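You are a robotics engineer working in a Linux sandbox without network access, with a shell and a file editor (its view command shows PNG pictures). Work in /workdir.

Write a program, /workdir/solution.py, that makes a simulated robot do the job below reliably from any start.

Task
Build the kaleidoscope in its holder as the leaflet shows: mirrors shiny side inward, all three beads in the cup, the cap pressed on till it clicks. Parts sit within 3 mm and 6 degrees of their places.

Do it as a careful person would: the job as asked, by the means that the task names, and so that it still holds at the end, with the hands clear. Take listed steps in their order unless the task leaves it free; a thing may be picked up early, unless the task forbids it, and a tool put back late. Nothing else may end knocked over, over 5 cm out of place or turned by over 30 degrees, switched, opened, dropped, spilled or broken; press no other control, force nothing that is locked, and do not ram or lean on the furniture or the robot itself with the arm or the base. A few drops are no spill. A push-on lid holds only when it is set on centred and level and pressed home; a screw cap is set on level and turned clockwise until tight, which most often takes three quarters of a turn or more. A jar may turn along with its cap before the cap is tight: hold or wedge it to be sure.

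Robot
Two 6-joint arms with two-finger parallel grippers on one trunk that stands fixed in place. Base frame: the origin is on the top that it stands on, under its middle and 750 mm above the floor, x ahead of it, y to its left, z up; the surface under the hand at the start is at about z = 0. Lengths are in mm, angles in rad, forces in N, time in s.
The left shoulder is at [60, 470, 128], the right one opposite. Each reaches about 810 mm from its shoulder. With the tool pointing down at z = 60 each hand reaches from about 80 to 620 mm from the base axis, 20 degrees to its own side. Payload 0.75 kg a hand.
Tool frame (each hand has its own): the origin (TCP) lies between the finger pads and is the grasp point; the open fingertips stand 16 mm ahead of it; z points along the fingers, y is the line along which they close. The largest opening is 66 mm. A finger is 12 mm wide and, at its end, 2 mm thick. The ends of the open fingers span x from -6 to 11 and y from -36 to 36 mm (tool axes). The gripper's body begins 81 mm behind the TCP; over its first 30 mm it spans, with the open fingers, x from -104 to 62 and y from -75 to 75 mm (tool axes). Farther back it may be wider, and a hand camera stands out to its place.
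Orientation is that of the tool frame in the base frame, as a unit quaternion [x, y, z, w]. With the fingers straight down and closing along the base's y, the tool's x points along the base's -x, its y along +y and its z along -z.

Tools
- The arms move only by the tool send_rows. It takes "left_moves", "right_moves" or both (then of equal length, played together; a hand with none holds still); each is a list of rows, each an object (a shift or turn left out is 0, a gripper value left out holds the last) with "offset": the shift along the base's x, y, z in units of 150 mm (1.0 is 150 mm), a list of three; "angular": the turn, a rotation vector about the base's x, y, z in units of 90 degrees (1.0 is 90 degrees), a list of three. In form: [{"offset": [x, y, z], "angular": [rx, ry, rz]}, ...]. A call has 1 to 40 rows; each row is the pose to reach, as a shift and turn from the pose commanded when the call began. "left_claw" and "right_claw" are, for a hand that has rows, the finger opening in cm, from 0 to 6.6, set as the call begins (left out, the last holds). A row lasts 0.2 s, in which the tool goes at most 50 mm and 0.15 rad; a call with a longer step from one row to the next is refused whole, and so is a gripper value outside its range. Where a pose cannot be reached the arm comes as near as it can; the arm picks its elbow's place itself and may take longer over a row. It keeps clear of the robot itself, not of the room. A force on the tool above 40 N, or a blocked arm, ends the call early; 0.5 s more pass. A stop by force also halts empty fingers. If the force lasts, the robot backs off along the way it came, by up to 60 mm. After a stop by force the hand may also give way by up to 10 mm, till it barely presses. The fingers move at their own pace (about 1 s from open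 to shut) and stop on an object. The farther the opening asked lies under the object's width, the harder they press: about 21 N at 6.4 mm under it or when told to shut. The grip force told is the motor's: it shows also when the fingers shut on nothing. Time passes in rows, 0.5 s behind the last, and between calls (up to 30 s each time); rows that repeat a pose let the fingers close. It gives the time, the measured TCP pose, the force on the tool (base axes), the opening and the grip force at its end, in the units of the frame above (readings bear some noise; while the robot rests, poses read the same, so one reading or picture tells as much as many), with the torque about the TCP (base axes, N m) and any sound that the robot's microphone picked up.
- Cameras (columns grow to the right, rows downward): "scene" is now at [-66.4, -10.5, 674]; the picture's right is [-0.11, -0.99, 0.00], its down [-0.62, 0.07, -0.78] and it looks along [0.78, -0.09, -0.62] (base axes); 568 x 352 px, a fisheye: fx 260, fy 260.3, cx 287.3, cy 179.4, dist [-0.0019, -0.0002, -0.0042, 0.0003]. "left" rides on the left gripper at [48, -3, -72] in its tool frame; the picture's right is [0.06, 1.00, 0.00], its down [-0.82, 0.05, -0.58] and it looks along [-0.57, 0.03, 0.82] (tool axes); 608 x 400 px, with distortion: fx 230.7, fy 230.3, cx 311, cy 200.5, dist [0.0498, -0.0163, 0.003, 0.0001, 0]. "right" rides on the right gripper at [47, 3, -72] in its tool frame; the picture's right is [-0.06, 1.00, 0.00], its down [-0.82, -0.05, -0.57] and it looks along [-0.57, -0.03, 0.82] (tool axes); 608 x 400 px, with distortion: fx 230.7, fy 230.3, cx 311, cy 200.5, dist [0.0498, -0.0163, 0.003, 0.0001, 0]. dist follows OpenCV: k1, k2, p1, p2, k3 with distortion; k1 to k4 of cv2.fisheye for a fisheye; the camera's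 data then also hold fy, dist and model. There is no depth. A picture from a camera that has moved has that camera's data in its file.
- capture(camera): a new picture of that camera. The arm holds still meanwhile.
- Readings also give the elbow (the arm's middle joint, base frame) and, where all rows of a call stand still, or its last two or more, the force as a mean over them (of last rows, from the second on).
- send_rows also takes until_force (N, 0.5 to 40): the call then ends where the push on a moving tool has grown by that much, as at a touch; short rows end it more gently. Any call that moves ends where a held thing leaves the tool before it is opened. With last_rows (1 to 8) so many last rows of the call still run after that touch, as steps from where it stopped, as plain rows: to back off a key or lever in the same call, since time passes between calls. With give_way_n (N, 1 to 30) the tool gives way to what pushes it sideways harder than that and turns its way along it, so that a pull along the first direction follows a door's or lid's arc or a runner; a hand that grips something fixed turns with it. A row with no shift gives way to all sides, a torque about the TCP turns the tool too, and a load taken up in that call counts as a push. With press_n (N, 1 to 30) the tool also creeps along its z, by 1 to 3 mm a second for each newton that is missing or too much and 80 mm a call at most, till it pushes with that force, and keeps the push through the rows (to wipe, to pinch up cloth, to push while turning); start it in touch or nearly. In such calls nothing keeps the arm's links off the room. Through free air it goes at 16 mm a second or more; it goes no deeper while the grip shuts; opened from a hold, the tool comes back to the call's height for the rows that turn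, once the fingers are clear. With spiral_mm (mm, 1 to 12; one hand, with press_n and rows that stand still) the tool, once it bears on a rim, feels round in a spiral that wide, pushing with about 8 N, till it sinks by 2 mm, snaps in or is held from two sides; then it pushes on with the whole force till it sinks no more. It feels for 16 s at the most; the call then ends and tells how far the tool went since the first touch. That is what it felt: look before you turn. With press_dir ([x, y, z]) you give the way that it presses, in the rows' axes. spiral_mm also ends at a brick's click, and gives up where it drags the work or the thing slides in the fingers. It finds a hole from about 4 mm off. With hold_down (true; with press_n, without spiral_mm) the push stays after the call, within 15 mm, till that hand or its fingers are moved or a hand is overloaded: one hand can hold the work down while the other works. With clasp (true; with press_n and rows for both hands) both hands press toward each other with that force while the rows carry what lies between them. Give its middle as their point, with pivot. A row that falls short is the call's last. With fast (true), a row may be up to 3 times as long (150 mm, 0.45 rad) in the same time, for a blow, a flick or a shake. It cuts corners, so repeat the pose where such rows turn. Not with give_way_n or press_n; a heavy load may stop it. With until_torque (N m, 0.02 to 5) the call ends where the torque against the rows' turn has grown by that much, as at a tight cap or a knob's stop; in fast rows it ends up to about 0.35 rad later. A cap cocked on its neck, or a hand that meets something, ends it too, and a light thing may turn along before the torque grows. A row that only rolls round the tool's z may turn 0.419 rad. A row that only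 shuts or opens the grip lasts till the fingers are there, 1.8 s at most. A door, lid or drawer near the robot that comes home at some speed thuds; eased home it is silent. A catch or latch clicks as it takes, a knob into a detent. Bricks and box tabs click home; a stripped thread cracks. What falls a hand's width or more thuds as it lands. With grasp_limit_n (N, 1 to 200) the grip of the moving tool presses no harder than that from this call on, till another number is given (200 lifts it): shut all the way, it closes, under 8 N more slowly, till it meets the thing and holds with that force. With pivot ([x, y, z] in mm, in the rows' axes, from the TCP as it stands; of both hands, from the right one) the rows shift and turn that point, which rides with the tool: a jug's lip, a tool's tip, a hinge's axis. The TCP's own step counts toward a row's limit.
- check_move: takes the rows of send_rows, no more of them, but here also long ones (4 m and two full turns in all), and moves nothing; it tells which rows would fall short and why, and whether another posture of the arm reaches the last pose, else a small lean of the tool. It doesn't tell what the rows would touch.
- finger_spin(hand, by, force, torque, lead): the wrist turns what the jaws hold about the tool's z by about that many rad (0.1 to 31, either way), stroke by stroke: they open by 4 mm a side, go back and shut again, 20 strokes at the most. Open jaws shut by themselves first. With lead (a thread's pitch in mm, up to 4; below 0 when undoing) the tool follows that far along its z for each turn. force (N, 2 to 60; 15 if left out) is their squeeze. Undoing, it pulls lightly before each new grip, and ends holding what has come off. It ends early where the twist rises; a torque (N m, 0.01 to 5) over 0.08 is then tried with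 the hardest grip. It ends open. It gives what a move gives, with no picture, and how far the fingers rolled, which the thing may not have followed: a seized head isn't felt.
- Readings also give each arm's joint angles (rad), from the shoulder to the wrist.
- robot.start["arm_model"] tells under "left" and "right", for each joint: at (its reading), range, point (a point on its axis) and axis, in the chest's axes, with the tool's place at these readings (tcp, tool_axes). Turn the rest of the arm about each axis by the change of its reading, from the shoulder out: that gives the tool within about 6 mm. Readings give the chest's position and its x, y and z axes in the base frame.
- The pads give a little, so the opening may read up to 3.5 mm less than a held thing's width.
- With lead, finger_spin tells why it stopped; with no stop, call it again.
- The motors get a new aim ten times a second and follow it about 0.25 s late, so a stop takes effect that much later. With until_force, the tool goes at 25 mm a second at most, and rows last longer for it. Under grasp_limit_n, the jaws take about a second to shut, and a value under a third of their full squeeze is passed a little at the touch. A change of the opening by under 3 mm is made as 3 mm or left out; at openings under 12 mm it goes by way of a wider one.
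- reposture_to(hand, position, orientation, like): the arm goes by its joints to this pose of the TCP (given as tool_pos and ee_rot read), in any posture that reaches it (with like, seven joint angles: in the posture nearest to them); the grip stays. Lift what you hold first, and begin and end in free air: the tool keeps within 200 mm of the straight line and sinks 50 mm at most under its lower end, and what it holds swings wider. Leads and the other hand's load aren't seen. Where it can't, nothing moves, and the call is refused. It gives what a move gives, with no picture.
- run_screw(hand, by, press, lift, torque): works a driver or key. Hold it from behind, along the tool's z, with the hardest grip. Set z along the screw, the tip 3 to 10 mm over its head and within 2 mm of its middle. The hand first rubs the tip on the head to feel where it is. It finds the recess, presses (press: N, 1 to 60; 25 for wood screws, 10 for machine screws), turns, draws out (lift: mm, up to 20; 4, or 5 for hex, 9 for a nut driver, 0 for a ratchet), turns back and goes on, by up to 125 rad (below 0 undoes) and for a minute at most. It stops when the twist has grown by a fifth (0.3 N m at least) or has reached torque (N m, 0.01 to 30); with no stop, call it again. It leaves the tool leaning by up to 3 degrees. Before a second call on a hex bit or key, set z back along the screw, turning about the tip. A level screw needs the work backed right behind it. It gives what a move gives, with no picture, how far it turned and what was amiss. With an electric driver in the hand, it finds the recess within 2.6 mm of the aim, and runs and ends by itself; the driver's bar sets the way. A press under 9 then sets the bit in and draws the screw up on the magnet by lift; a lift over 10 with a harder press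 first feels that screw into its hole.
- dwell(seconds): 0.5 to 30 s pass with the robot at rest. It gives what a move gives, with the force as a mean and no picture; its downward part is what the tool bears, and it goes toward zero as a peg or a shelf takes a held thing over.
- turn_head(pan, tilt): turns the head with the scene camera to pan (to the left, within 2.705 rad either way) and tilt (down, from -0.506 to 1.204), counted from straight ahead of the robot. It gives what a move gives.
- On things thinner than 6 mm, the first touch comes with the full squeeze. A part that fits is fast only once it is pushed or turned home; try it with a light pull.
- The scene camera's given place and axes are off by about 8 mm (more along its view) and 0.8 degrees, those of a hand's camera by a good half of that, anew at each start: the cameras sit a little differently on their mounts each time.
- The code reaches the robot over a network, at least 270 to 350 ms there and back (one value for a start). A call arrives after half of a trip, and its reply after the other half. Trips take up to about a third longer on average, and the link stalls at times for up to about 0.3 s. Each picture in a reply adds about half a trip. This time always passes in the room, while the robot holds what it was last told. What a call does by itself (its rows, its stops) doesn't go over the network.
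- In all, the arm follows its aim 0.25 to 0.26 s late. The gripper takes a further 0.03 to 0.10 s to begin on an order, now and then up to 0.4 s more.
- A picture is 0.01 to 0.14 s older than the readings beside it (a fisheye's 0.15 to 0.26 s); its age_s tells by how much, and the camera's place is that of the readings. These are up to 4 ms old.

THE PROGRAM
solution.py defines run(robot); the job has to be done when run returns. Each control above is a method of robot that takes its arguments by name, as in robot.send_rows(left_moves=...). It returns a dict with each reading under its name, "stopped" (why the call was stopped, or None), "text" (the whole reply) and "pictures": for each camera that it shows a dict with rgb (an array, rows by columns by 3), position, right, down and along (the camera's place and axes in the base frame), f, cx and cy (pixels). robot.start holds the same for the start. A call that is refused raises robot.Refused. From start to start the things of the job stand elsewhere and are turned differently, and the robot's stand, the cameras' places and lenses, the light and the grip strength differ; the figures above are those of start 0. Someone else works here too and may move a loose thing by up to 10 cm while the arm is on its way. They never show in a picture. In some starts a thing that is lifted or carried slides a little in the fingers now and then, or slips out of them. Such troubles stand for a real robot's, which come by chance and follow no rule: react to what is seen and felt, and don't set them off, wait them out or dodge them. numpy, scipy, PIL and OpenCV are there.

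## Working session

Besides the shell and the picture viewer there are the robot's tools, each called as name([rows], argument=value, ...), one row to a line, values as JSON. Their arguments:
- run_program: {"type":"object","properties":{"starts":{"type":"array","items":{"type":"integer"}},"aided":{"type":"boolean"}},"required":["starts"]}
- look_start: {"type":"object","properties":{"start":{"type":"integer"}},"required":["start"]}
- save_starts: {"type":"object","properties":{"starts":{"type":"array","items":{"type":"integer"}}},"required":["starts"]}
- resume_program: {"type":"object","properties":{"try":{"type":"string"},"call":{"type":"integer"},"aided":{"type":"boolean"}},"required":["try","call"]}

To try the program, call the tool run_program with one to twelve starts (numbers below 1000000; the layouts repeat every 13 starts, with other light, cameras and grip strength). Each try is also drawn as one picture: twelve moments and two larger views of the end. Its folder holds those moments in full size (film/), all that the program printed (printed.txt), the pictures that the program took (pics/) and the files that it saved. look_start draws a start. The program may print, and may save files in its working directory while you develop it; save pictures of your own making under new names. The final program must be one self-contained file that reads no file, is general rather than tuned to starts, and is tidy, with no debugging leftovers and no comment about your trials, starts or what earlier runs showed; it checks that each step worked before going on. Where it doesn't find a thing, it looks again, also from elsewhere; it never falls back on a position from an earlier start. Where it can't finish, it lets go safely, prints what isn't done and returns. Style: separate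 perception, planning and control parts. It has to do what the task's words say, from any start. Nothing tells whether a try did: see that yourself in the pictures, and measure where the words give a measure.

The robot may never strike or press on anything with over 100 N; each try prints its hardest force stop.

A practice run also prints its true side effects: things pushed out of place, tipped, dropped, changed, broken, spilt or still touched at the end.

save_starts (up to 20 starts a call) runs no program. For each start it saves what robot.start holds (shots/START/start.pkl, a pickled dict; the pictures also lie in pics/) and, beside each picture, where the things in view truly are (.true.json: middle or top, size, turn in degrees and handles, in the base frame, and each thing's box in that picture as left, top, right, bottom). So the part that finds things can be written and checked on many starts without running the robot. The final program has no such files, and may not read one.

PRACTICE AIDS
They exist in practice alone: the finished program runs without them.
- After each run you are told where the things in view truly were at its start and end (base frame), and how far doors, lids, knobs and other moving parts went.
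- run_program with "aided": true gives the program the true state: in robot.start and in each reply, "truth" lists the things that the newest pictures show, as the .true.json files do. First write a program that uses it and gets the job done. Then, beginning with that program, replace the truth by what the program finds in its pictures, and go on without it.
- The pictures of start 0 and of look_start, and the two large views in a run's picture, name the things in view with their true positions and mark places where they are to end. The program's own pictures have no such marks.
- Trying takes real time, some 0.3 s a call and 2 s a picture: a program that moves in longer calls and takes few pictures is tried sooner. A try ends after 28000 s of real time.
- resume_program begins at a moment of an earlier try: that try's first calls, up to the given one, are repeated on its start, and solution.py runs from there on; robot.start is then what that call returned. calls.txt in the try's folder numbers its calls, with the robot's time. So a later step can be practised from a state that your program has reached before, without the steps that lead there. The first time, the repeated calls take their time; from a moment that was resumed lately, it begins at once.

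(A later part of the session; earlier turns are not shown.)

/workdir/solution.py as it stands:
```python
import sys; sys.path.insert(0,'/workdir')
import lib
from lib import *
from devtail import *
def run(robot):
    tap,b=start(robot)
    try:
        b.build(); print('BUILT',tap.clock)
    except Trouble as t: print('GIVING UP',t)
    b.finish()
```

run_program(starts=[0,17,20,24], aided=true)

```text
start 0: the program ran to its end; ended at 786 s after 460 calls; force stops 0; side effects: none; picture: runs/016_start0/film.png
truly, at the start (base frame, mm): mirror strip middle [459.0, -145.0, 67.0], turned 90.0 degrees; mirror strip middle [459.0, -205.0, 67.0], turned 90.0 degrees; mirror strip middle [459.0, -265.0, 67.0], turned 90.0 degrees; grip collar middle [520.0, -96.0, 20.0], turned -171.0 degrees; bead cup middle [380.0, 118.0, 27.0], turned 119.0 degrees; glass bead middle [610.0, 32.0, 17.0], turned 141.0 degrees; glass bead middle [506.0, 178.0, 17.0], turned 41.0 degrees; glass bead middle [600.0, 71.0, 17.0], turned 56.0 degrees; end cap middle [487.0, 328.0, 30.0], turned 35.0 degrees; kaleidoscope leaflet middle [211.0, -97.0, 133.0], turned 84.0 degrees; kaleidoscope tube middle [470.0, 25.0, 75.0], turned 90.0 degrees; kaleidoscope board middle [530.0, 25.0, 22.0], turned 90.0 degrees
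truly, at the end (base frame, mm): grip collar middle [470.0, 25.0, 86.0], turned -136.0 degrees; end cap middle [470.0, 25.0, 152.0], turned -27.0 degrees; kaleidoscope leaflet middle [211.0, -97.0, 133.0], turned 84.0 degrees; kaleidoscope tube middle [470.0, 25.0, 75.0], turned 89.0 degrees
lt 0.2 ERR [-1.1 -0.2 -0.5] t0
[351 600s] mount green bead
[351 600s] take green bead left score 6.4 az -56 lean 36
   confirm green bead #355 share 1.00 at [130.   46.   17.3] tilt 0.0 ERR [ 0.  -0.   0.3] t0
    settle 0 [-0.3 -0.5  0.1  0.4 -0.1  0. ]
   confirm green bead #360 share 1.00 at [130.6  45.5  17.1] tilt 0.0 ERR [ 0.6 -0.5  0.1] t0
    settle 1 [-0.9 -0.2  0.3  0.2  0.3 -0.1]
    width 14.0
   held green bead #373 share 0.80 at [132.2  43.3  58.7] tilt 0.5 moved [ 0.3 -1.  -0.6 -0.  -0.  -0. ] ERR [ 1.2 -0.7 -1.3] t3
[373 635s] hover green bead score 3.4
    settle 0 [ 0.8 -0.9 -2.7  0.1  0.1  0. ]
   held green bead #375 share 0.70 at [ -6.6  -8.1 194.2] tilt 0.3 moved [ 0.2 -1.   0.3  0.   0.   0. ] ERR [-0.6 -2.1 -0.8] t3
    settle 2 [ 1.5  1.3  3.  -0.1 -0.4  0.6]
[377 642s] down green bead
    down True [-1.6 -0.5 -0.4 -0.1  0.3 -0.2] [ 18.  -14.3   4.7]
[385 654s] inspect
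   seat green bead #387 share 0.83 at [-10.7 -10.6 150.7] tilt 0.2 ERR [-0.7  0.4 -0.3] t45
[387 659s] mount cap
[387 659s] take cap left score 6.5 az 8 lean 28
   confirm cap #392 share 1.00 at [ 16.3 303.8  30.2] tilt 0.5 ERR [-0.7  0.8  0.2] t0
    settle 2 [ 0.3 -0.4  1.4  0.   0.5  0.1]
   confirm cap #399 share 1.00 at [ 16.9 303.7  29.8] tilt 0.6 ERR [-0.1  0.7 -0.2] t0
    settle 0 [ 0.  -0.4 -0.  -0.2 -0.6 -0.2]
    width 56.3
   held cap #411 share 0.97 at [ 17.8 306.   67.8] tilt 1.0 moved [ 0.2  0.1 -0.6 -0.1 -0.  -0. ] ERR [-0.2  1.  -0.2] t0
[411 698s] hover cap score 3.4
    settle 1 [-1.3  0.5 -1.1  0.1  0.3 -0.3]
   held cap #414 share 0.95 at [ -0.4  -2.4 204.7] tilt 0.5 moved [ 0.5 -0.5 -0.1  0.1  0.  -0. ] ERR [ 0.6 -0.4 -0.3] t1
[414 704s] watch cap
   held cap #418 share 0.53 at [ -0.2  -2.7 205.1] tilt 1.2 moved [ 0.4 -0.   0.3  0.2  1.  -0. ] ERR [0.8 1.3 0.1] t1
    settle 5 [-0.3 -1.5  0.7  0.2 -0.2  0.1]
[423 720s] down cap
    down True [-0.5 -0.2 -0.3  0.5 -0.3  0.2] [ 10.5 -11.1   3.4]
[436 740s] inspect
   seat cap #439 share 0.96 at [ -0.6  -0.  153.1] tilt 0.7 moved [ 0.6  0.9  0.4 -0.2 -0.6 -0. ] ERR [-0.6  1.   0.1] t0
[439 750s] press
    settle 2 [-0.1 -0.5 -1.3  0.2 -0.   0.1]
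    settle 0 [ 0.1  0.3 -1.   0.5 -0.1 -0.1]
    press 4 0.3 [ 7.5 -7.9  6.4] set()
    press 7 0.6 [-1.8  1.2  5.2] set()
    press 10 0.7 [ 8.7 -9.  13.7] set()
    press 13 0.8 [ 8.7 -8.7 17. ] {'snap'}
[457 779s] inspect
   seat cap #459 share 1.00 at [ -0.6   0.3 152.3] tilt 0.8 moved [ 0.7  1.3 -0.4 -0.6 -0.6  0. ] ERR [-0.6  0.3  0.3] t0
BUILT 781.5

start 17: the program ran to its end; ended at 939 s after 556 calls; force stops 0; side effects: none; picture: runs/016_start17/film.png
truly, at the start (base frame, mm): mirror strip middle [459.0, -145.0, 67.0], turned 90.0 degrees; mirror strip middle [459.0, -205.0, 67.0], turned 90.0 degrees; mirror strip middle [459.0, -265.0, 67.0], turned 90.0 degrees; grip collar middle [634.0, 73.0, 20.0], turned 118.0 degrees; bead cup middle [340.0, 175.0, 22.0], turned 169.0 degrees; glass bead middle [561.0, 52.0, 17.0], turned 66.0 degrees; glass bead middle [601.0, 183.0, 17.0], turned -150.0 degrees; end cap middle [458.0, 257.0, 30.0], turned -133.0 degrees; kaleidoscope leaflet middle [188.0, -27.0, 133.0], turned 88.0 degrees; kaleidoscope tube middle [470.0, 25.0, 75.0], turned 90.0 degrees; kaleidoscope board middle [530.0, 25.0, 22.0], turned 90.0 degrees
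truly, at the end (base frame, mm): grip collar middle [470.0, 25.0, 85.0], turned 57.0 degrees; end cap middle [470.0, 25.0, 152.0], turned 157.0 degrees; kaleidoscope tube middle [470.0, 25.0, 75.0], turned 87.0 degrees
 151.2] tilt 0.4 ERR [0.3 1.4 1.2] t104
[443 748s] mount green bead
[443 748s] take green bead left score 6.5 az -0 lean 24
   confirm green bead #448 share 1.00 at [ 80.7 321.1  18.7] tilt 0.0 ERR [-0.3  1.1  1.7] t0
    settle 0 [ 0.2 -0.   0.1 -0.3 -0.1  0.6]
   confirm green bead #453 share 1.00 at [ 80.5 320.8  18.4] tilt 0.0 ERR [-0.5  0.8  1.4] t0
    settle 0 [-0.4  0.3 -0.5  0.5 -0.2 -0.1]
    width 14.2
   held green bead #465 share 0.85 at [ 83.4 320.9  58.3] tilt 0.3 moved [ 1.8  0.1 -1.2  0.   0.   0. ] ERR [0.4 0.9 0.3] t1
[465 783s] hover green bead score 3.3
    settle 1 [ 1.4  0.   0.6 -0.4 -0.5  0.2]
   held green bead #468 share 1.00 at [ -4.2  -7.4 190.3] tilt 1.1 moved [-0.3 -0.8 -1.   0.  -0.   0. ] ERR [ 0.8 -1.4 -0.7] t1
    settle 1 [ 1.5  1.1  0.1 -0.2 -0.2  0.1]
[469 790s] down green bead
    down True [-0.4 -0.4 -0.8  0.1 -0.2  0.1] [ 15.4 -16.9   4.6]
[477 802s] inspect
   seat green bead #479 share 0.95 at [-10.9  -4.4 151.3] tilt 0.4 ERR [0.1 1.6 1.3] t75
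[479 809s] mount cap
[479 809s] take cap left score 6.5 az 7 lean 28
   confirm cap #484 share 1.00 at [-12.7 232.5  30.3] tilt 0.3 ERR [-0.7  0.5  0.3] t0
    settle 3 [-0.  -0.6 -0.7  0.2  0.2 -0.1]
   confirm cap #492 share 0.98 at [-12.1 232.6  29.8] tilt 0.4 ERR [-0.1  0.6 -0.2] t0
    settle 3 [ 0.5 -0.1 -0.9  0.1  0.1  0.4]
    width 55.6
   held cap #507 share 0.99 at [-12.  234.7  70.1] tilt 0.6 moved [ 1.4  0.9  0.6 -0.  -0.4  0. ] ERR [0.  0.7 0.1] t0
[507 852s] hover cap score 3.4
    settle 0 [-0.8 -0.8 -2.  -0.1  0.  -0.1]
   held cap #509 share 0.87 at [  2.2   0.  206.4] tilt 0.5 moved [ 0.4 -0.9 -0.   0.1 -0.   0. ] ERR [0.2 0.  0.4] t1
[509 856s] watch cap
   held cap #513 share 0.53 at [  2.4   0.1 206.3] tilt 1.0 moved [-0.   0.3 -0.1  0.3  0.8 -0. ] ERR [ 0.4  1.1 -0.7] t1
    settle 5 [ 1.  -1.4  1.1  0.  -0.2  0.2]
[518 873s] down cap
    down True [-0.1 -0.3  0.   0.2 -0.5  0. ] [ 10.3 -11.2   3.9]
[531 892s] inspect
   seat cap #534 share 0.98 at [  1.1   0.7 153.1] tilt 0.5 moved [-0.5  0.8  0.4  0.1 -1.2  0. ] ERR [0.1 0.7 0.1] t0
[534 902s] press
    settle 1 [ 0.2  0.1 -1.4  0.1  0.1  0.1]
    settle 2 [-0.6 -0.4  0.1  0.1  0.2  0. ]
    press 4 0.2 [ 12.1 -12.8   9.8] set()
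    press 7 -0.2 [-6.   4.9  1.6] set()
    press 10 1.0 [ 9.2 -9.  13.5] set()
    press 13 1.0 [-0.6 -1.9 11.9] {'snap'}
[553 932s] inspect
   seat cap #555 share 0.99 at [ -0.2   0.8 152.6] tilt 0.7 moved [-1.7  0.9 -0.1 -0.6 -0.8  0. ] ERR [-0.2  0.8  0.6] t0
BUILT 934.1

start 20: the program ran to its end; ended at 865 s after 491 calls; force stops 0; side effects: none; picture: runs/016_start20/film.png
truly, at the start (base frame, mm): mirror strip middle [459.0, -245.0, 67.0], turned 90.0 degrees; mirror strip middle [459.0, -305.0, 67.0], turned 90.0 degrees; mirror strip middle [459.0, -365.0, 67.0], turned 90.0 degrees; grip collar middle [518.0, -333.0, 20.0], turned 88.0 degrees; bead cup middle [427.0, 54.0, 27.0], turned 21.0 degrees; glass bead middle [648.0, -137.0, 17.0], turned -89.0 degrees; glass bead middle [608.0, 240.0, 17.0], turned -106.0 degrees; glass bead middle [503.0, 109.0, 17.0], turned 48.0 degrees; end cap middle [472.0, 233.0, 30.0], turned 10.0 degrees; kaleidoscope leaflet middle [171.0, -96.0, 133.0], turned 88.0 degrees; kaleidoscope tube middle [470.0, -75.0, 75.0], turned 90.0 degrees; kaleidoscope board middle [530.0, -75.0, 22.0], turned 90.0 degrees
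truly, at the end (base frame, mm): grip collar middle [470.0, -76.0, 86.0], turned 73.0 degrees; end cap middle [470.0, -76.0, 152.0], turned -65.0 degrees; kaleidoscope tube middle [470.0, -76.0, 75.0], turned 90.0 degrees; kaleidoscope leaflet middle [171.0, -96.0, 133.0], turned 88.0 degrees; kaleidoscope board middle [530.0, -75.0, 22.0], turned 90.0 degrees
 green bead left score 6.1 az -16 lean 44
   confirm green bead #383 share 1.00 at [ 27.4 111.1  16.7] tilt 0.0 ERR [0.4 1.1 0.7] t104
    settle 3 [-0.3 -0.5  1.3 -0.3 -0.8  0.1]
   confirm green bead #391 share 0.96 at [ 27.7 111.   16.5] tilt 0.0 ERR [0.7 1.  0.5] t104
    settle 3 [-1.3 -1.  -0.5 -0.2  0.  -0.2]
    width 14.3
   held green bead #406 share 0.85 at [ 28.8 110.6  55.3] tilt 0.1 moved [ 1.5  0.1 -0.4 -0.   0.   0. ] ERR [ 1.8  0.6 -0.7] t104
[406 711s] hover green bead score 3.3
    settle 1 [ 1.3  1.3 -1.2  0.1  0.1  0.3]
   held green bead #409 share 0.85 at [ -4.8  -8.9 192.8] tilt 0.2 moved [ 0.5 -0.  -0.3 -0.   0.  -0. ] ERR [ 1.2 -1.9 -0.2] t105
    settle 0 [ 0.9  1.7 -0.8  0.1  0.1  0.3]
[409 716s] down green bead
    down True [-0.4  2.2  2.   0.1 -0.   0.2] [ 14.6 -21.5   4.2]
[417 728s] inspect
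   seat green bead #420 share 0.96 at [ -6.1 -12.5 151.4] tilt 0.2 ERR [-0.1 -0.5  0.4] t60
[420 736s] mount cap
[420 736s] take cap left score 6.1 az 8 lean 48
   confirm cap #424 share 0.77 at [  2.1 308.8  30.2] tilt 0.6 ERR [0.1 0.8 0.2] t0
    settle 0 [ 0.2 -0.9  0.8 -0.3 -0.   0.1]
   confirm cap #429 share 0.71 at [  2.6 308.8  29.9] tilt 0.7 ERR [ 0.6  0.8 -0.1] t0
    settle 0 [-0.3  0.1 -0.6  0.  -0.   0.1]
    width 56.4
   held cap #441 share 0.59 at [  4.2 309.2  70.3] tilt 0.5 moved [ 0.9  0.5 -0.1 -0.7  0.5 -0. ] ERR [0.2 1.2 0.3] t0
[441 769s] hover cap score 3.4
    settle 1 [-0.3  0.6 -1.1 -0.   0.2  0.2]
   held cap #444 share 0.59 at [ -0.1   0.1 205.5] tilt 0.9 moved [-1.1 -0.3  0.   0.4 -0.7 -0. ] ERR [-0.1 -0.9  0.5] t0
[444 776s] watch cap
   held cap #448 share 0.75 at [ -0.6   0.4 206. ] tilt 0.1 moved [-0.4 -0.4  0.5 -0.3  0.8 -0. ] ERR [-0.6  0.4  1. ] t0
    settle 5 [-0.3 -0.8  1.3 -0.2 -0.1  0.3]
[453 792s] down cap
    down True [-0.7  0.2 -1.3 -0.1 -0.5  0.4] [ 2.  -3.5  4.4]
[466 811s] inspect
   seat cap #470 share 1.00 at [ -0.4   0.5 155.1] tilt 1.0 moved [-0.3  0.8  2.5 -1.  -0.5  0. ] ERR [-0.4  0.5  2.1] t0
[470 824s] press
    settle 0 [-0.1 -0.3  0.8  0.6 -0.4  0.1]
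    settle 1 [ 0.4 -0.2  0.9  0.1 -0.   0.3]
    press 4 -0.0 [12.8 12.4  7.2] set()
    press 7 0.1 [9.7 8.7 8.3] set()
    press 10 0.3 [12.4 11.6 12.7] set()
    press 13 0.3 [-1.7 -2.   5.9] set()
    press 16 0.5 [-2.9 -3.6  8.2] set()
    press 19 0.9 [-5.5 -5.7  9.4] {'snap'}
[488 858s] inspect
   seat cap #490 share 0.93 at [ -0.3  -0.6 152.6] tilt 0.7 moved [-0.3 -0.2  0.   0.6 -0.7 -0. ] ERR [-0.3  0.4  0.6] t0
BUILT 860.8

start 24: the program ran to its end; ended at 828 s after 475 calls; force stops 0; side effects: none; picture: runs/016_start24/film.png
truly, at the start (base frame, mm): mirror strip middle [459.0, -195.0, 67.0], turned 90.0 degrees; mirror strip middle [459.0, -255.0, 67.0], turned 90.0 degrees; mirror strip middle [459.0, -315.0, 67.0], turned 90.0 degrees; grip collar middle [529.0, -130.0, 20.0], turned -171.0 degrees; bead cup middle [392.0, -38.0, 27.0], turned -141.0 degrees; glass bead middle [601.0, 297.0, 17.0], turned -39.0 degrees; glass bead middle [501.0, 132.0, 17.0], turned 13.0 degrees; glass bead middle [584.0, -24.0, 17.0], turned 150.0 degrees; end cap middle [343.0, 213.0, 26.0], turned -107.0 degrees; kaleidoscope leaflet middle [175.0, -18.0, 133.0], turned 86.0 degrees; kaleidoscope tube middle [470.0, -25.0, 75.0], turned 90.0 degrees; kaleidoscope board middle [530.0, -25.0, 22.0], turned 90.0 degrees
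truly, at the end (base frame, mm): grip collar middle [470.0, -26.0, 86.0], turned 161.0 degrees; end cap middle [470.0, -26.0, 152.0], turned -68.0 degrees; kaleidoscope tube middle [470.0, -26.0, 75.0], turned 92.0 degrees
 [-0.9  1.3  0.1] t45
[364 631s] mount green bead
[364 631s] take green bead right score 5.2 az 80 lean 48
   confirm green bead #369 share 0.88 at [113.8   2.1  16.9] tilt 0.0 ERR [-0.2  1.1 -0.1] t0
    settle 3 [-0.3 -0.1  0.9  0.3  0.3  0. ]
   confirm green bead #377 share 0.96 at [113.8   3.2  16.8] tilt 0.0 ERR [-0.2  2.2 -0.2] t0
    settle 1 [ 0.1 -0.8 -0.1 -0.   0.3 -0.1]
    width 13.8
   held green bead #390 share 0.60 at [115.2   5.3  58.2] tilt 0.8 moved [ 0.2  1.   0.  -0.  -0.  -0. ] ERR [ 0.2  3.3 -0.8] t2
[390 672s] hover green bead score 3.4
    settle 0 [-0.9 -0.2 -2.3  0.1  0.2 -0.1]
   held green bead #392 share 0.65 at [ -0.2  -8.9 192.4] tilt 7.3 moved [ 1.6  5.2 -1.7 -1.6  7.3  0. ] ERR [ 8.8 -1.9 -0.6] t1
    settle 1 [ 0.5  0.2  0.8 -0.  -0.1  0.4]
[393 680s] down green bead
    down True [ 0.5 -0.5  1.3  0.3  0.3 -0.3] [ 9.3 18.   4.6]
[401 692s] inspect
   seat green bead #404 share 1.00 at [ -4.  -13.5 151.1] tilt 0.3 ERR [-0.  -0.5  1.1] t104
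[404 702s] mount cap
[404 702s] take cap left score 6.2 az -86 lean 35
   confirm cap #410 share 1.00 at [-127.3  238.8   26.5] tilt 12.2 ERR [-0.3  0.8  0.5] t12
    settle 0 [-0.2  0.   0.2  0.  -0.   0.3]
   confirm cap #415 share 0.93 at [-127.3  238.2   26. ] tilt 12.1 ERR [-0.3  0.2  0. ] t12
    settle 3 [ 1.6  0.1 -0.6 -0.4  0.4  0. ]
    width 56.0
   held cap #430 share 0.93 at [-128.7  238.4   66.3] tilt 11.9 moved [-1.2 -0.1  1.  -0.1  0.2 -0. ] ERR [ 0.3 -0.6 -0.7] t12
[430 746s] hover cap score 3.4
    settle 1 [ 0.1  0.6  0.  -0.1 -0.  -0.1]
   held cap #433 share 0.89 at [ -3.2  -0.5 203.7] tilt 0.8 moved [ 0.   0.9 -0.6 -0.2 -0.  -0. ] ERR [-0.2 -0.5  0.7] t1
[433 752s] watch cap
   held cap #437 share 0.51 at [ -2.5  -0.5 203.8] tilt 1.0 moved [ 0.5 -0.4  0.1  0.4 -0.4 -0. ] ERR [0.5 0.5 0.8] t1
    settle 0 [ 0.  -0.3  0.5 -0.6  0.2 -0.1]
[437 761s] down cap
    down True [-0.9 -0.3 -0.9  0.   0.3 -0.4] [ 13.6 -13.5   3.5]
[450 780s] inspect
   seat cap #453 share 0.98 at [ -1.6  -0.1 153.4] tilt 0.9 moved [ 0.2  0.5  0.7 -0.7  0.1  0. ] ERR [-0.6 -0.1  0.4] t0
[453 788s] press
    settle 2 [-0.3 -0.8  0.9  0.1  0.2  0.1]
    settle 2 [-0.4 -0.9 -2.  -0.2  0.6 -0.1]
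    press 4 0.0 [3.  3.4 3. ] set()
    press 7 0.1 [2.7 2.5 6.4] set()
    press 10 0.4 [ 1.3 -0.2  7.6] set()
    press 13 0.5 [-7.2 -9.1  5.6] {'snap'}
[472 822s] inspect
   seat cap #474 share 0.97 at [ -0.3  -0.7 151.6] tilt 0.8 moved [ 1.5 -0.2 -1.1  0.1 -0.1 -0. ] ERR [-0.3  0.3 -0.4] t0
BUILT 823.8
```

```bash
cd /workdir; for s in 0 17 20 24; do echo "== $s"; grep -E "Trying|NOT SEAT|STOP|survey|search|Looking" runs/016_start$s/printed.txt | cut -c1-200; done; head -120 runs/016_start17/printed.txt | cut -c1-170
```

```text
== 0
  survey left 0 share 0.82 errors 1.1
  survey left 0 share 0.80 errors 1.1
  survey right 0 share 0.84 errors 1.6
  survey right 0 share 0.75 errors 1.6
== 17
  survey left 0 share 0.80 errors 1.4
  survey left 0 share 0.75 errors 1.8
  survey right 0 share 0.84 errors 1.8
  survey right 0 share 0.75 errors 1.9
Trying again: the first mirror did not go on freely.
Trying again: the cup did not go on freely.
Trying again: the cup did not go on freely.
Trying again: the yellow bead is no longer where it was.
[398 674s] search yellow bead
== 20
  survey left 0 share 0.83 errors 2.4
  survey left 0 share 0.78 errors 2.5
  survey right 0 share 0.81 errors 2.7
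  survey right 0 share 0.76 errors 2.8
Trying again: the green bead is no longer where it was.
[373 656s] search green bead
== 24
  survey left 0 share 0.82 errors 2.2
  survey left 0 share 0.74 errors 1.6
  survey right 0 share 0.84 errors 1.9
  survey right 0 share 0.74 errors 1.9
Trying again: the cup is no longer where it was.
Trying again: the cup is no longer where it was.
  survey left 0 share 0.80 errors 1.4
  survey left 0 share 0.75 errors 1.8
  survey right 0 share 0.84 errors 1.8
  survey right 0 share 0.75 errors 1.9
   note first mirror #37 share 0.66 at [ -11.3 -170.5   67.1] tilt 0.8 ERR [-0.3 -0.5  0.1] t1
   note second mirror #37 share 0.69 at [ -11.3 -230.5   67. ] tilt 0.6 ERR [-0.3 -0.5 -0. ] t1
   note third mirror #37 share 0.74 at [ -10.9 -290.    67.1] tilt 0.8 ERR [0.1 0.  0.1] t1
   note collar #37 share 0.96 at [164.1  48.2  20.1] tilt 0.5 ERR [0.1 0.2 0.1] t0
   note cup #37 share 0.85 at [-130.6  150.1   23.8] tilt 14.2 ERR [-0.6  0.1  1.8] t15
   note cap #37 share 0.95 at [-12.5 232.1  31.2] tilt 0.3 ERR [-0.5  0.1  1.2] t0
   note red bead #37 share 0.99 at [91.1 27.1 17. ] tilt 0.0 ERR [0.1 0.1 0. ] t0
   note yellow bead #37 share 1.00 at [130.6 158.5  18.4] tilt 0.0 ERR [-0.4  0.5  1.4] t0
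   note green bead #37 share 0.97 at [ 80.5 320.8  18.8] tilt 0.0 ERR [-0.5  0.8  1.8] t0
   tube tube #37 share 0.86 at [-0.2  0.3 74.7] tilt 0.2 moved [-0.4  0.4 -0.3  0.   0.2  0. ] ERR [-0.2  0.3 -0.3] t0
[37 100s] mount second mirror
[37 100s] take second mirror right score 6.7 az -1 lean 41
   confirm second mirror #41 share 1.00 at [ -11.  -230.8   67. ] tilt 0.6 ERR [-0.  -0.8 -0. ] t1
    settle 3 [ 0.3  0.3  1.2 -0.6  0.3 -0.1]
   confirm second mirror #47 share 0.18 at [ -11.2 -230.7   66.6] tilt 0.8 ERR [-0.2 -0.7 -0.4] t1
    settle 2 [0.1 0.8 0.7 0.1 0.5 0.2]
    width 28.8
   held second mirror #59 share 1.00 at [ -10.6 -230.   106.5] tilt 0.9 moved [ 0.7  0.6 -0.5  0.2 -0.2  0. ] ERR [ 0.4 -1.  -0.5] t1
[59 136s] hover second mirror score 3.4
    settle 2 [-0.8  0.1  1.  -0.   0.1 -0.1]
   held second mirror #63 share 0.97 at [ -5.   -9.3 212. ] tilt 0.2 moved [ 0.6  0.6  0.2  0.1 -0.1  0. ] ERR [-0.   0.7 -0. ] t1
[63 144s] watch second mirror
   held second mirror #67 share 0.71 at [ -6.1  -9.3 213.9] tilt 0.2 moved [-0.5  1.   2.   0.  -0.  -0. ] ERR [-0.1  0.7  0.9] t1
   tube tube #67 share 0.85 at [-0.5 -0.8 74.8] tilt 0.7 moved [-0.1 -0.3  0.1  0.6 -0.1 -0. ] ERR [-0.5 -0.8 -0.2] t0
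    settle 5 [-0.5  0.6 -0.7 -0.   0.3  0.2]
[72 158s] down second mirror
    down True [-0.1 -0.7 -2.3 -0.3  0.  -0.1] [1.4 3.3 3.8]
[92 187s] inspect
   tube tube #95 share 0.96 at [-0.1 -0.6 74.8] tilt 0.5 moved [-0.  -0.1 -0.  -0.3  0.3 -0. ] ERR [-0.1 -0.6 -0.2] t0
   seat second mirror #95 share 1.00 at [ -6.2 -10.9  72.4] tilt 0.5 moved [-0.3  0.  -0.4 -0.  -0.   0.8] ERR [-0.2  0.1 -0.6] t0
[95 197s] mount first mirror
[95 197s] take first mirror right score 6.4 az 89 lean 38
   confirm first mirror #99 share 1.00 at [ -11.6 -170.4   67.1] tilt 1.1 ERR [-0.6 -0.4  0.1] t1
    settle 1 [ 0.6  0.   0.9 -0.1  0.1 -0.2]
   confirm first mirror #103 share 0.95 at [ -11.3 -170.2   67.2] tilt 1.0 ERR [-0.3 -0.2  0.2] t1
    settle 3 [ 1.3 -0.9  0.4  0.5  0.2 -0.3]
    width 1.2
   held first mirror #116 share 0.65 at [ -12.2 -169.8  107.8] tilt 1.5 moved [-0.4  0.1 -0.   0.1 -0.7 -0. ] ERR [-0.2  0.2 -0.2] t1
[116 228s] hover first mirror score 2.9
    settle 2 [-0.5  0.4  3.4  0.1 -0.1  0. ]
   held first mirror #120 share 0.95 at [-10.   5. 209.] tilt 5.9 moved [ 0.2 -0.3 -0.2  0.   0.5  0. ] ERR [1. 0. 0.] t5
[120 235s] watch first mirror
   held first mirror #124 share 0.71 at [-11.2   4.2 209.9] tilt 5.6 moved [ 0.1 -1.4  1.  -0.3 -0.   0. ] ERR [ 0.8 -0.8 -0.1] t6
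   tube tube #124 share 0.80 at [ 0.2 -1.2 74.9] tilt 0.7 moved [ 0.4 -0.3  0.1  0.3 -0.  -0. ] ERR [ 0.2 -1.2 -0.1] t0
    settle 5 [2.2 0.3 1.4 0.8 0.1 0.3]
[129 248s] down first mirror
    down False [ -3.2  -0.3 -71.5  -1.2   1.8   0.6] [ -7.7 -11.5   5.9]
Trying again: the first mirror did not go on freely.
[144 270s] mount first mirror
[144 270s] hover first mirror score 2.9
    settle 0 [-1.1  0.  -0.3 -0.1  0.1 -0.1]
   held first mirror #147 share 0.95 at [ -9.5   4.3 212.7] tilt 6.3 moved [-0.3 -0.3 -0.2  0.   0.1  0. ] ERR [-0.5 -0.7  0.7] t6
[147 275s] watch first mirror
   held first mirror #151 share 0.80 at [ -8.2   4.1 214.8] tilt 6.5 moved [ 0.8  1.2  2.   0.2 -0.  -0. ] ERR [ 0.8 -0.9  0.8] t7
   tube tube #151 share 0.83 at [ 0.1 -1.  74.9] tilt 0.4 moved [ 0.1 -0.1  0.1 -0.3 -0.1  0. ] ERR [ 0.1 -1.  -0.1] t0
    settle 5 [-0.4 -0.4  0.4  0.3 -0.   0.2]
[156 289s] down first mirror
    down True [-0.1  1.   2.6 -0.2 -0.4 -0.1] [12.8 18.5  3. ]
[177 318s] inspect
   tube tube #181 share 0.98 at [-0.6 -0.7 74.9] tilt 0.2 moved [-0.5  0.1  0.  -0.2 -0.1 -0. ] ERR [ 0.4 -0.7 -0.1] t0
   seat first mirror #181 share 1.00 at [-6.5  9.6 73.9] tilt 0.2 moved [-0.2  0.   0.9 -0.  -0.  -0.4] ERR [-0.5 -0.4  0.9] t0
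[181 330s] mount third mirror
[181 330s] take third mirror right score 6.1 az -89 lean 55
   confirm third mirror #186 share 1.00 at [ -10.6 -290.    67.1] tilt 0.6 ERR [ 0.4 -0.   0.1] t1
    settle 0 [-0.4  0.4  0.5  0.2 -0.3  0.2]
   confirm third mirror #189 share 0.78 at [ -10.8 -290.1   67.3] tilt 0.8 ERR [ 0.2 -0.1  0.3] t1
    settle 0 [-0.3  0.6  0.8 -0.2 -0.4 -0.1]
    width 1.2
   held third mirror #199 share 0.59 at [ -11.5 -289.6  107.6] tilt 0.1 moved [-0.2 -0.1  0.8 -0.1  0.5 -0. ] ERR [0.5 0.4 0.6] t0
[199 361s] hover third mirror score 3.4
    settle 1 [-1.9 -0.6 -0.9 -0.3  0.2 -0.3]
   held third mirror #203 share 0.66 at [ 12.  -1. 213.] tilt 0.5 moved [ 1.  -0.1 -1.   0.1 -0.  -0. ] ERR [-0.  1.  1.] t0
[203 372s] watch third mirror
   held third mirror #207 share 0.86 at [ 12.3  -1.1 214.5] tilt 0.4 moved [-0.3  0.2  1.5  0.1  0.1 -0. ] ERR [-0.7  0.9  2.5] t0
   tube tube #207 share 0.92 at [ 1.1 -0.  75.1] tilt 1.0 moved [ 0.5  0.1  0.2 -0.4  0.9 -0. ] ERR [ 2.1 -0.   0.1] t0
    settle 2 [-0.3  0.5  0.8 -0.2  0.2 -0.3]
[209 382s] down third mirror
    down True [ 0.5 -0.9 -1.3 -0.3  0.3  0. ] [12.9  9.7  0.2]
[230 412s] inspect
   tube tube #233 share 0.98 at [-0.2 -0.5 75.1] tilt 0.2 moved [-0.3 -0.1 -0.   0.3 -0.8 -0. ] ERR [-0.2 -0.5  0.1] t0
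   seat third mirror #233 share 1.00 at [11.7 -0.5 73.2] tilt 0.2 moved [-0.2 -0.   0.1 -0.  -0.   0.3] ERR [-0.3 -0.5  0.2] t0
[233 421s] mount collar
[233 421s] take collar left score 6.2 az -40 lean 40
   confirm collar #239 share 1.00 at [164.3  47.9  20. ] tilt 0.6 ERR [ 0.3 -0.1 -0. ] t0
    settle 0 [-0.3  0.7 -0.9  0.7 -0.2  0.1]
   confirm collar #244 share 1.00 at [164.4  47.9  20.1] tilt 0.8 ERR [ 0.4 -0.1  0.1] t0
    settle 1 [ 0.3 -0.   0.6  0.  -0.1 -0. ]
    width 57.0
   held collar #257 share 0.95 at [164.7  47.2  56.6] tilt 1.0 moved [-0.2 -0.6  0.  -0.2  0.5  0. ] ERR [0.7 0.2 0.6] t0
[257 461s] hover collar score 3.4
    settle 2 [-0.5 -0.4 -0.8  0.1  0.2 -0.1]
   held collar #261 share 0.98 at [ -0.5  -0.3 167.1] tilt 0.9 moved [-0.4 -0.8  0.3 -0.1 -1.   0. ] ERR [-0.5 -0.3  1.1] t1
    settle 5 [ 0.5 -1.1  3.2 -0.5 -0.4  0.3]
[266 474s] down collar
    down True [-0.3  1.4 -2.2  0.1  0.4 -0.2] [ 4.5 -2.5  5.7]
[283 500s] inspect
   tube tube #285 share 0.94 at [ 0.7 -0.2 75.2] tilt 0.6 moved [ 0.4  0.   0.1 -0.2  0.4 -0. ] ERR [-0.3 -0.2  0.2] t0
   seat collar #285 share 0.62 at [ 1.1 -0.5 86. ] tilt 0.4 moved [ 0.3 -0.3  0.3 -0.  -0.3 -0. ] ERR [ 0.1 -0.5  0. ] t1
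[285 504s] mount cup
[285 504s] take cup left score 6.2 az -88 lean 29
   confirm cup #289 share 0.89 at [-131.3  150.2   22.7] tilt 14.3 ERR [-1.3  0.2  0.7] t14
    settle 0 [ 0.1 -0.5 -0.1 -0.  -0.1 -0.2]
   confirm cup #294 share 0.85 at [-131.7  150.4   22.2] tilt 14.2 ERR [-1.7  0.4  0.2] t14
    settle 3 [ 0.2 -0.5  1.7  0.5  0.  -0.1]
    width 47.6
   held cup #309 share 0.82 at [-133.7  151.2   61.6] tilt 13.8 moved [-1.2  0.   0.1 -0.5  0.5 -0. ] ERR [-1.7  0.2  0.6] t14
[309 538s] hover cup score 3.4
    settle 1 [-0.6  0.2 -0.  -0.3 -0.1  0. ]
   held cup #312 share 0.62 at [  2.2   0.  172.5] tilt 0.8 moved [ 0.   0.5 -0.2  0.   0.1 -0. ] ERR [-0.8 -1.   0.5] t1
    settle 0 [-0.5 -0.2  0.2 -0.3 -0.1  0. ]
[312 544s] down cup
    down True [ 0.1  0.1 -5.6 -0.   0.7  0. ] [ 4.3 -3.4  1.5]
Trying again: the cup did not go on freely.
[320 555s] mount cup
[320 555s] hover cup score 3.4
    settle 2 [ 0.6 -0.2  0.  -0.2 -0.2  0.5]
```

View /workdir/runs/016_start17/film.png

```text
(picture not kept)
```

```bash
cd /workdir; ls; wc -l src/*; cat build.py; cat dev4.py; cat devtail.py
```

```text
__pycache__
build.py
caps.py
dbg.py
dev1.py
dev2.py
dev3.py
dev4.py
devtail.py
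lg.py
lib.py
mont.py
old
pics
rp.py
runs
shots
show.py
solution.py
src
start0
t1.py
t10.py
t11.py
t12.py
t2.py
t3.py
t4.py
t5.py
t6.py
t7.py
t8.py
t9.py
tab.py
tr.py
v
   51 src/a_head.py
  223 src/b_geometry.py
  257 src/c_views.py
  169 src/d_calibration.py
  259 src/e_things.py
  160 src/f_space.py
  241 src/g_plans.py
  243 src/h_control.py
  139 src/i_lookout.py
  215 src/j_build.py
 1957 total
"""python3 build.py [final | devfile]  -> lib.py (dev lines kept) and solution.py"""
import glob,sys,re
def source(dev):
    out=[]
    for f in sorted(glob.glob('/workdir/src/?_*.py')):
        L=open(f).read().rstrip('\n').split('\n')
        if not dev: L=[l for l in L if not l.rstrip().endswith('#D')]
        out.append('\n'.join(L))
    return '\n\n\n'.join(out)+'\n'
open('/workdir/lib.py','w').write(source(True))
if len(sys.argv)>1:
    if sys.argv[1]=='final': open('/workdir/solution.py','w').write(source(False))
    else: open('/workdir/solution.py','w').write("import sys; sys.path.insert(0,'/workdir')\nimport lib\nfrom lib import *\nfrom devtail import *\n"+open(sys.argv[1]).read())
def run(robot):
    tap,b=start(robot)
    try:
        b.build(); print('BUILT',tap.clock)
    except Trouble as t: print('GIVING UP',t)
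    b.finish()
import pickle, time, sys, numpy as np
sys.path.insert(0,'/workdir')
import lib
np.set_printoptions(precision=1,suppress=True,linewidth=190)
class Tap:
    def __init__(s,robot):
        s._r=robot; s.start=robot.start; s.Refused=robot.Refused; s.n=0; s.truth=robot.start.get('truth'); s.f=open('log.pkl','wb'); s.tag=None; s.extra=lambda:None; s.clock=0; s.O=None
        pickle.dump(('start',0,{},robot.start,None,None),s.f)
    def __getattr__(s,name):
        if name.startswith('_'): raise AttributeError(name)
        f=getattr(s._r,name)
        def call(**kw):
            s.n+=1
            r=f(**kw)
            s.clock=r.get('clock',s.clock)
            if r.get('truth') and name=='capture':
                s.truth=r['truth']
                if s.O is None:
                    b=[t for t in s.truth if 'board' in t['name']]
                    if b: s.O=np.array(b[0]['centre'])*[1,1,0]-[60,0,0]
            pickle.dump((name,s.n,kw,r,s.tag,s.extra() if name=='capture' else None),s.f); s.f.flush()
            return r
        return call
    def __getstate__(s): return {'n':s.n}
    def __setstate__(s,d): s.__dict__.update(d)
def hook(tap,b):
    """notes, checks against the truth (never fed back), state dumps"""
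    def note(t):
        tap.tag=t; print('[%d %.0fs] %s'%(tap.n,tap.clock,t))
    def check(what,name,fit,before=None):
        txt='   %s %s #%d share %.2f'%(what,name,tap.n,fit.share)
        if fit.pose is not None:
            p=lib.origin(fit.pose)+(fit.pose[:3,2]*75 if name=='tube' else 0); txt+=' at %s tilt %.1f'%(p,lib.tilt_of(fit.pose))
            if before is not None: txt+=' moved %s'%(lib.to_twist(lib.inverse(before)@fit.pose)*[1,1,1,57,57,57])
            w=name.split()[-1]; T=[t for t in (tap.truth or []) if w in t['name'].split()]
            if T and tap.O is not None:
                t=min(T,key=lambda t:np.linalg.norm(np.array(t['centre'])-tap.O-p)); txt+=' ERR %s t%d'%(p-(np.array(t['centre'])-tap.O),t['tilt'])
        print(txt)
    lib.HOOK.note=note; lib.HOOK.check=check
    tap.extra=lambda:dict(models=pickle.dumps(b.arms.models),load={a.side:a.load and tuple(a.load) for a in b.arms},O=tap.O,opening={a.side:a.opening for a in b.arms},joints={a.side:a.joints for a in b.arms},scene=pickle.dumps(b.scene))
def start(robot):
    tap=Tap(robot); b=lib.Builder(tap); hook(tap,b); return tap,b
```

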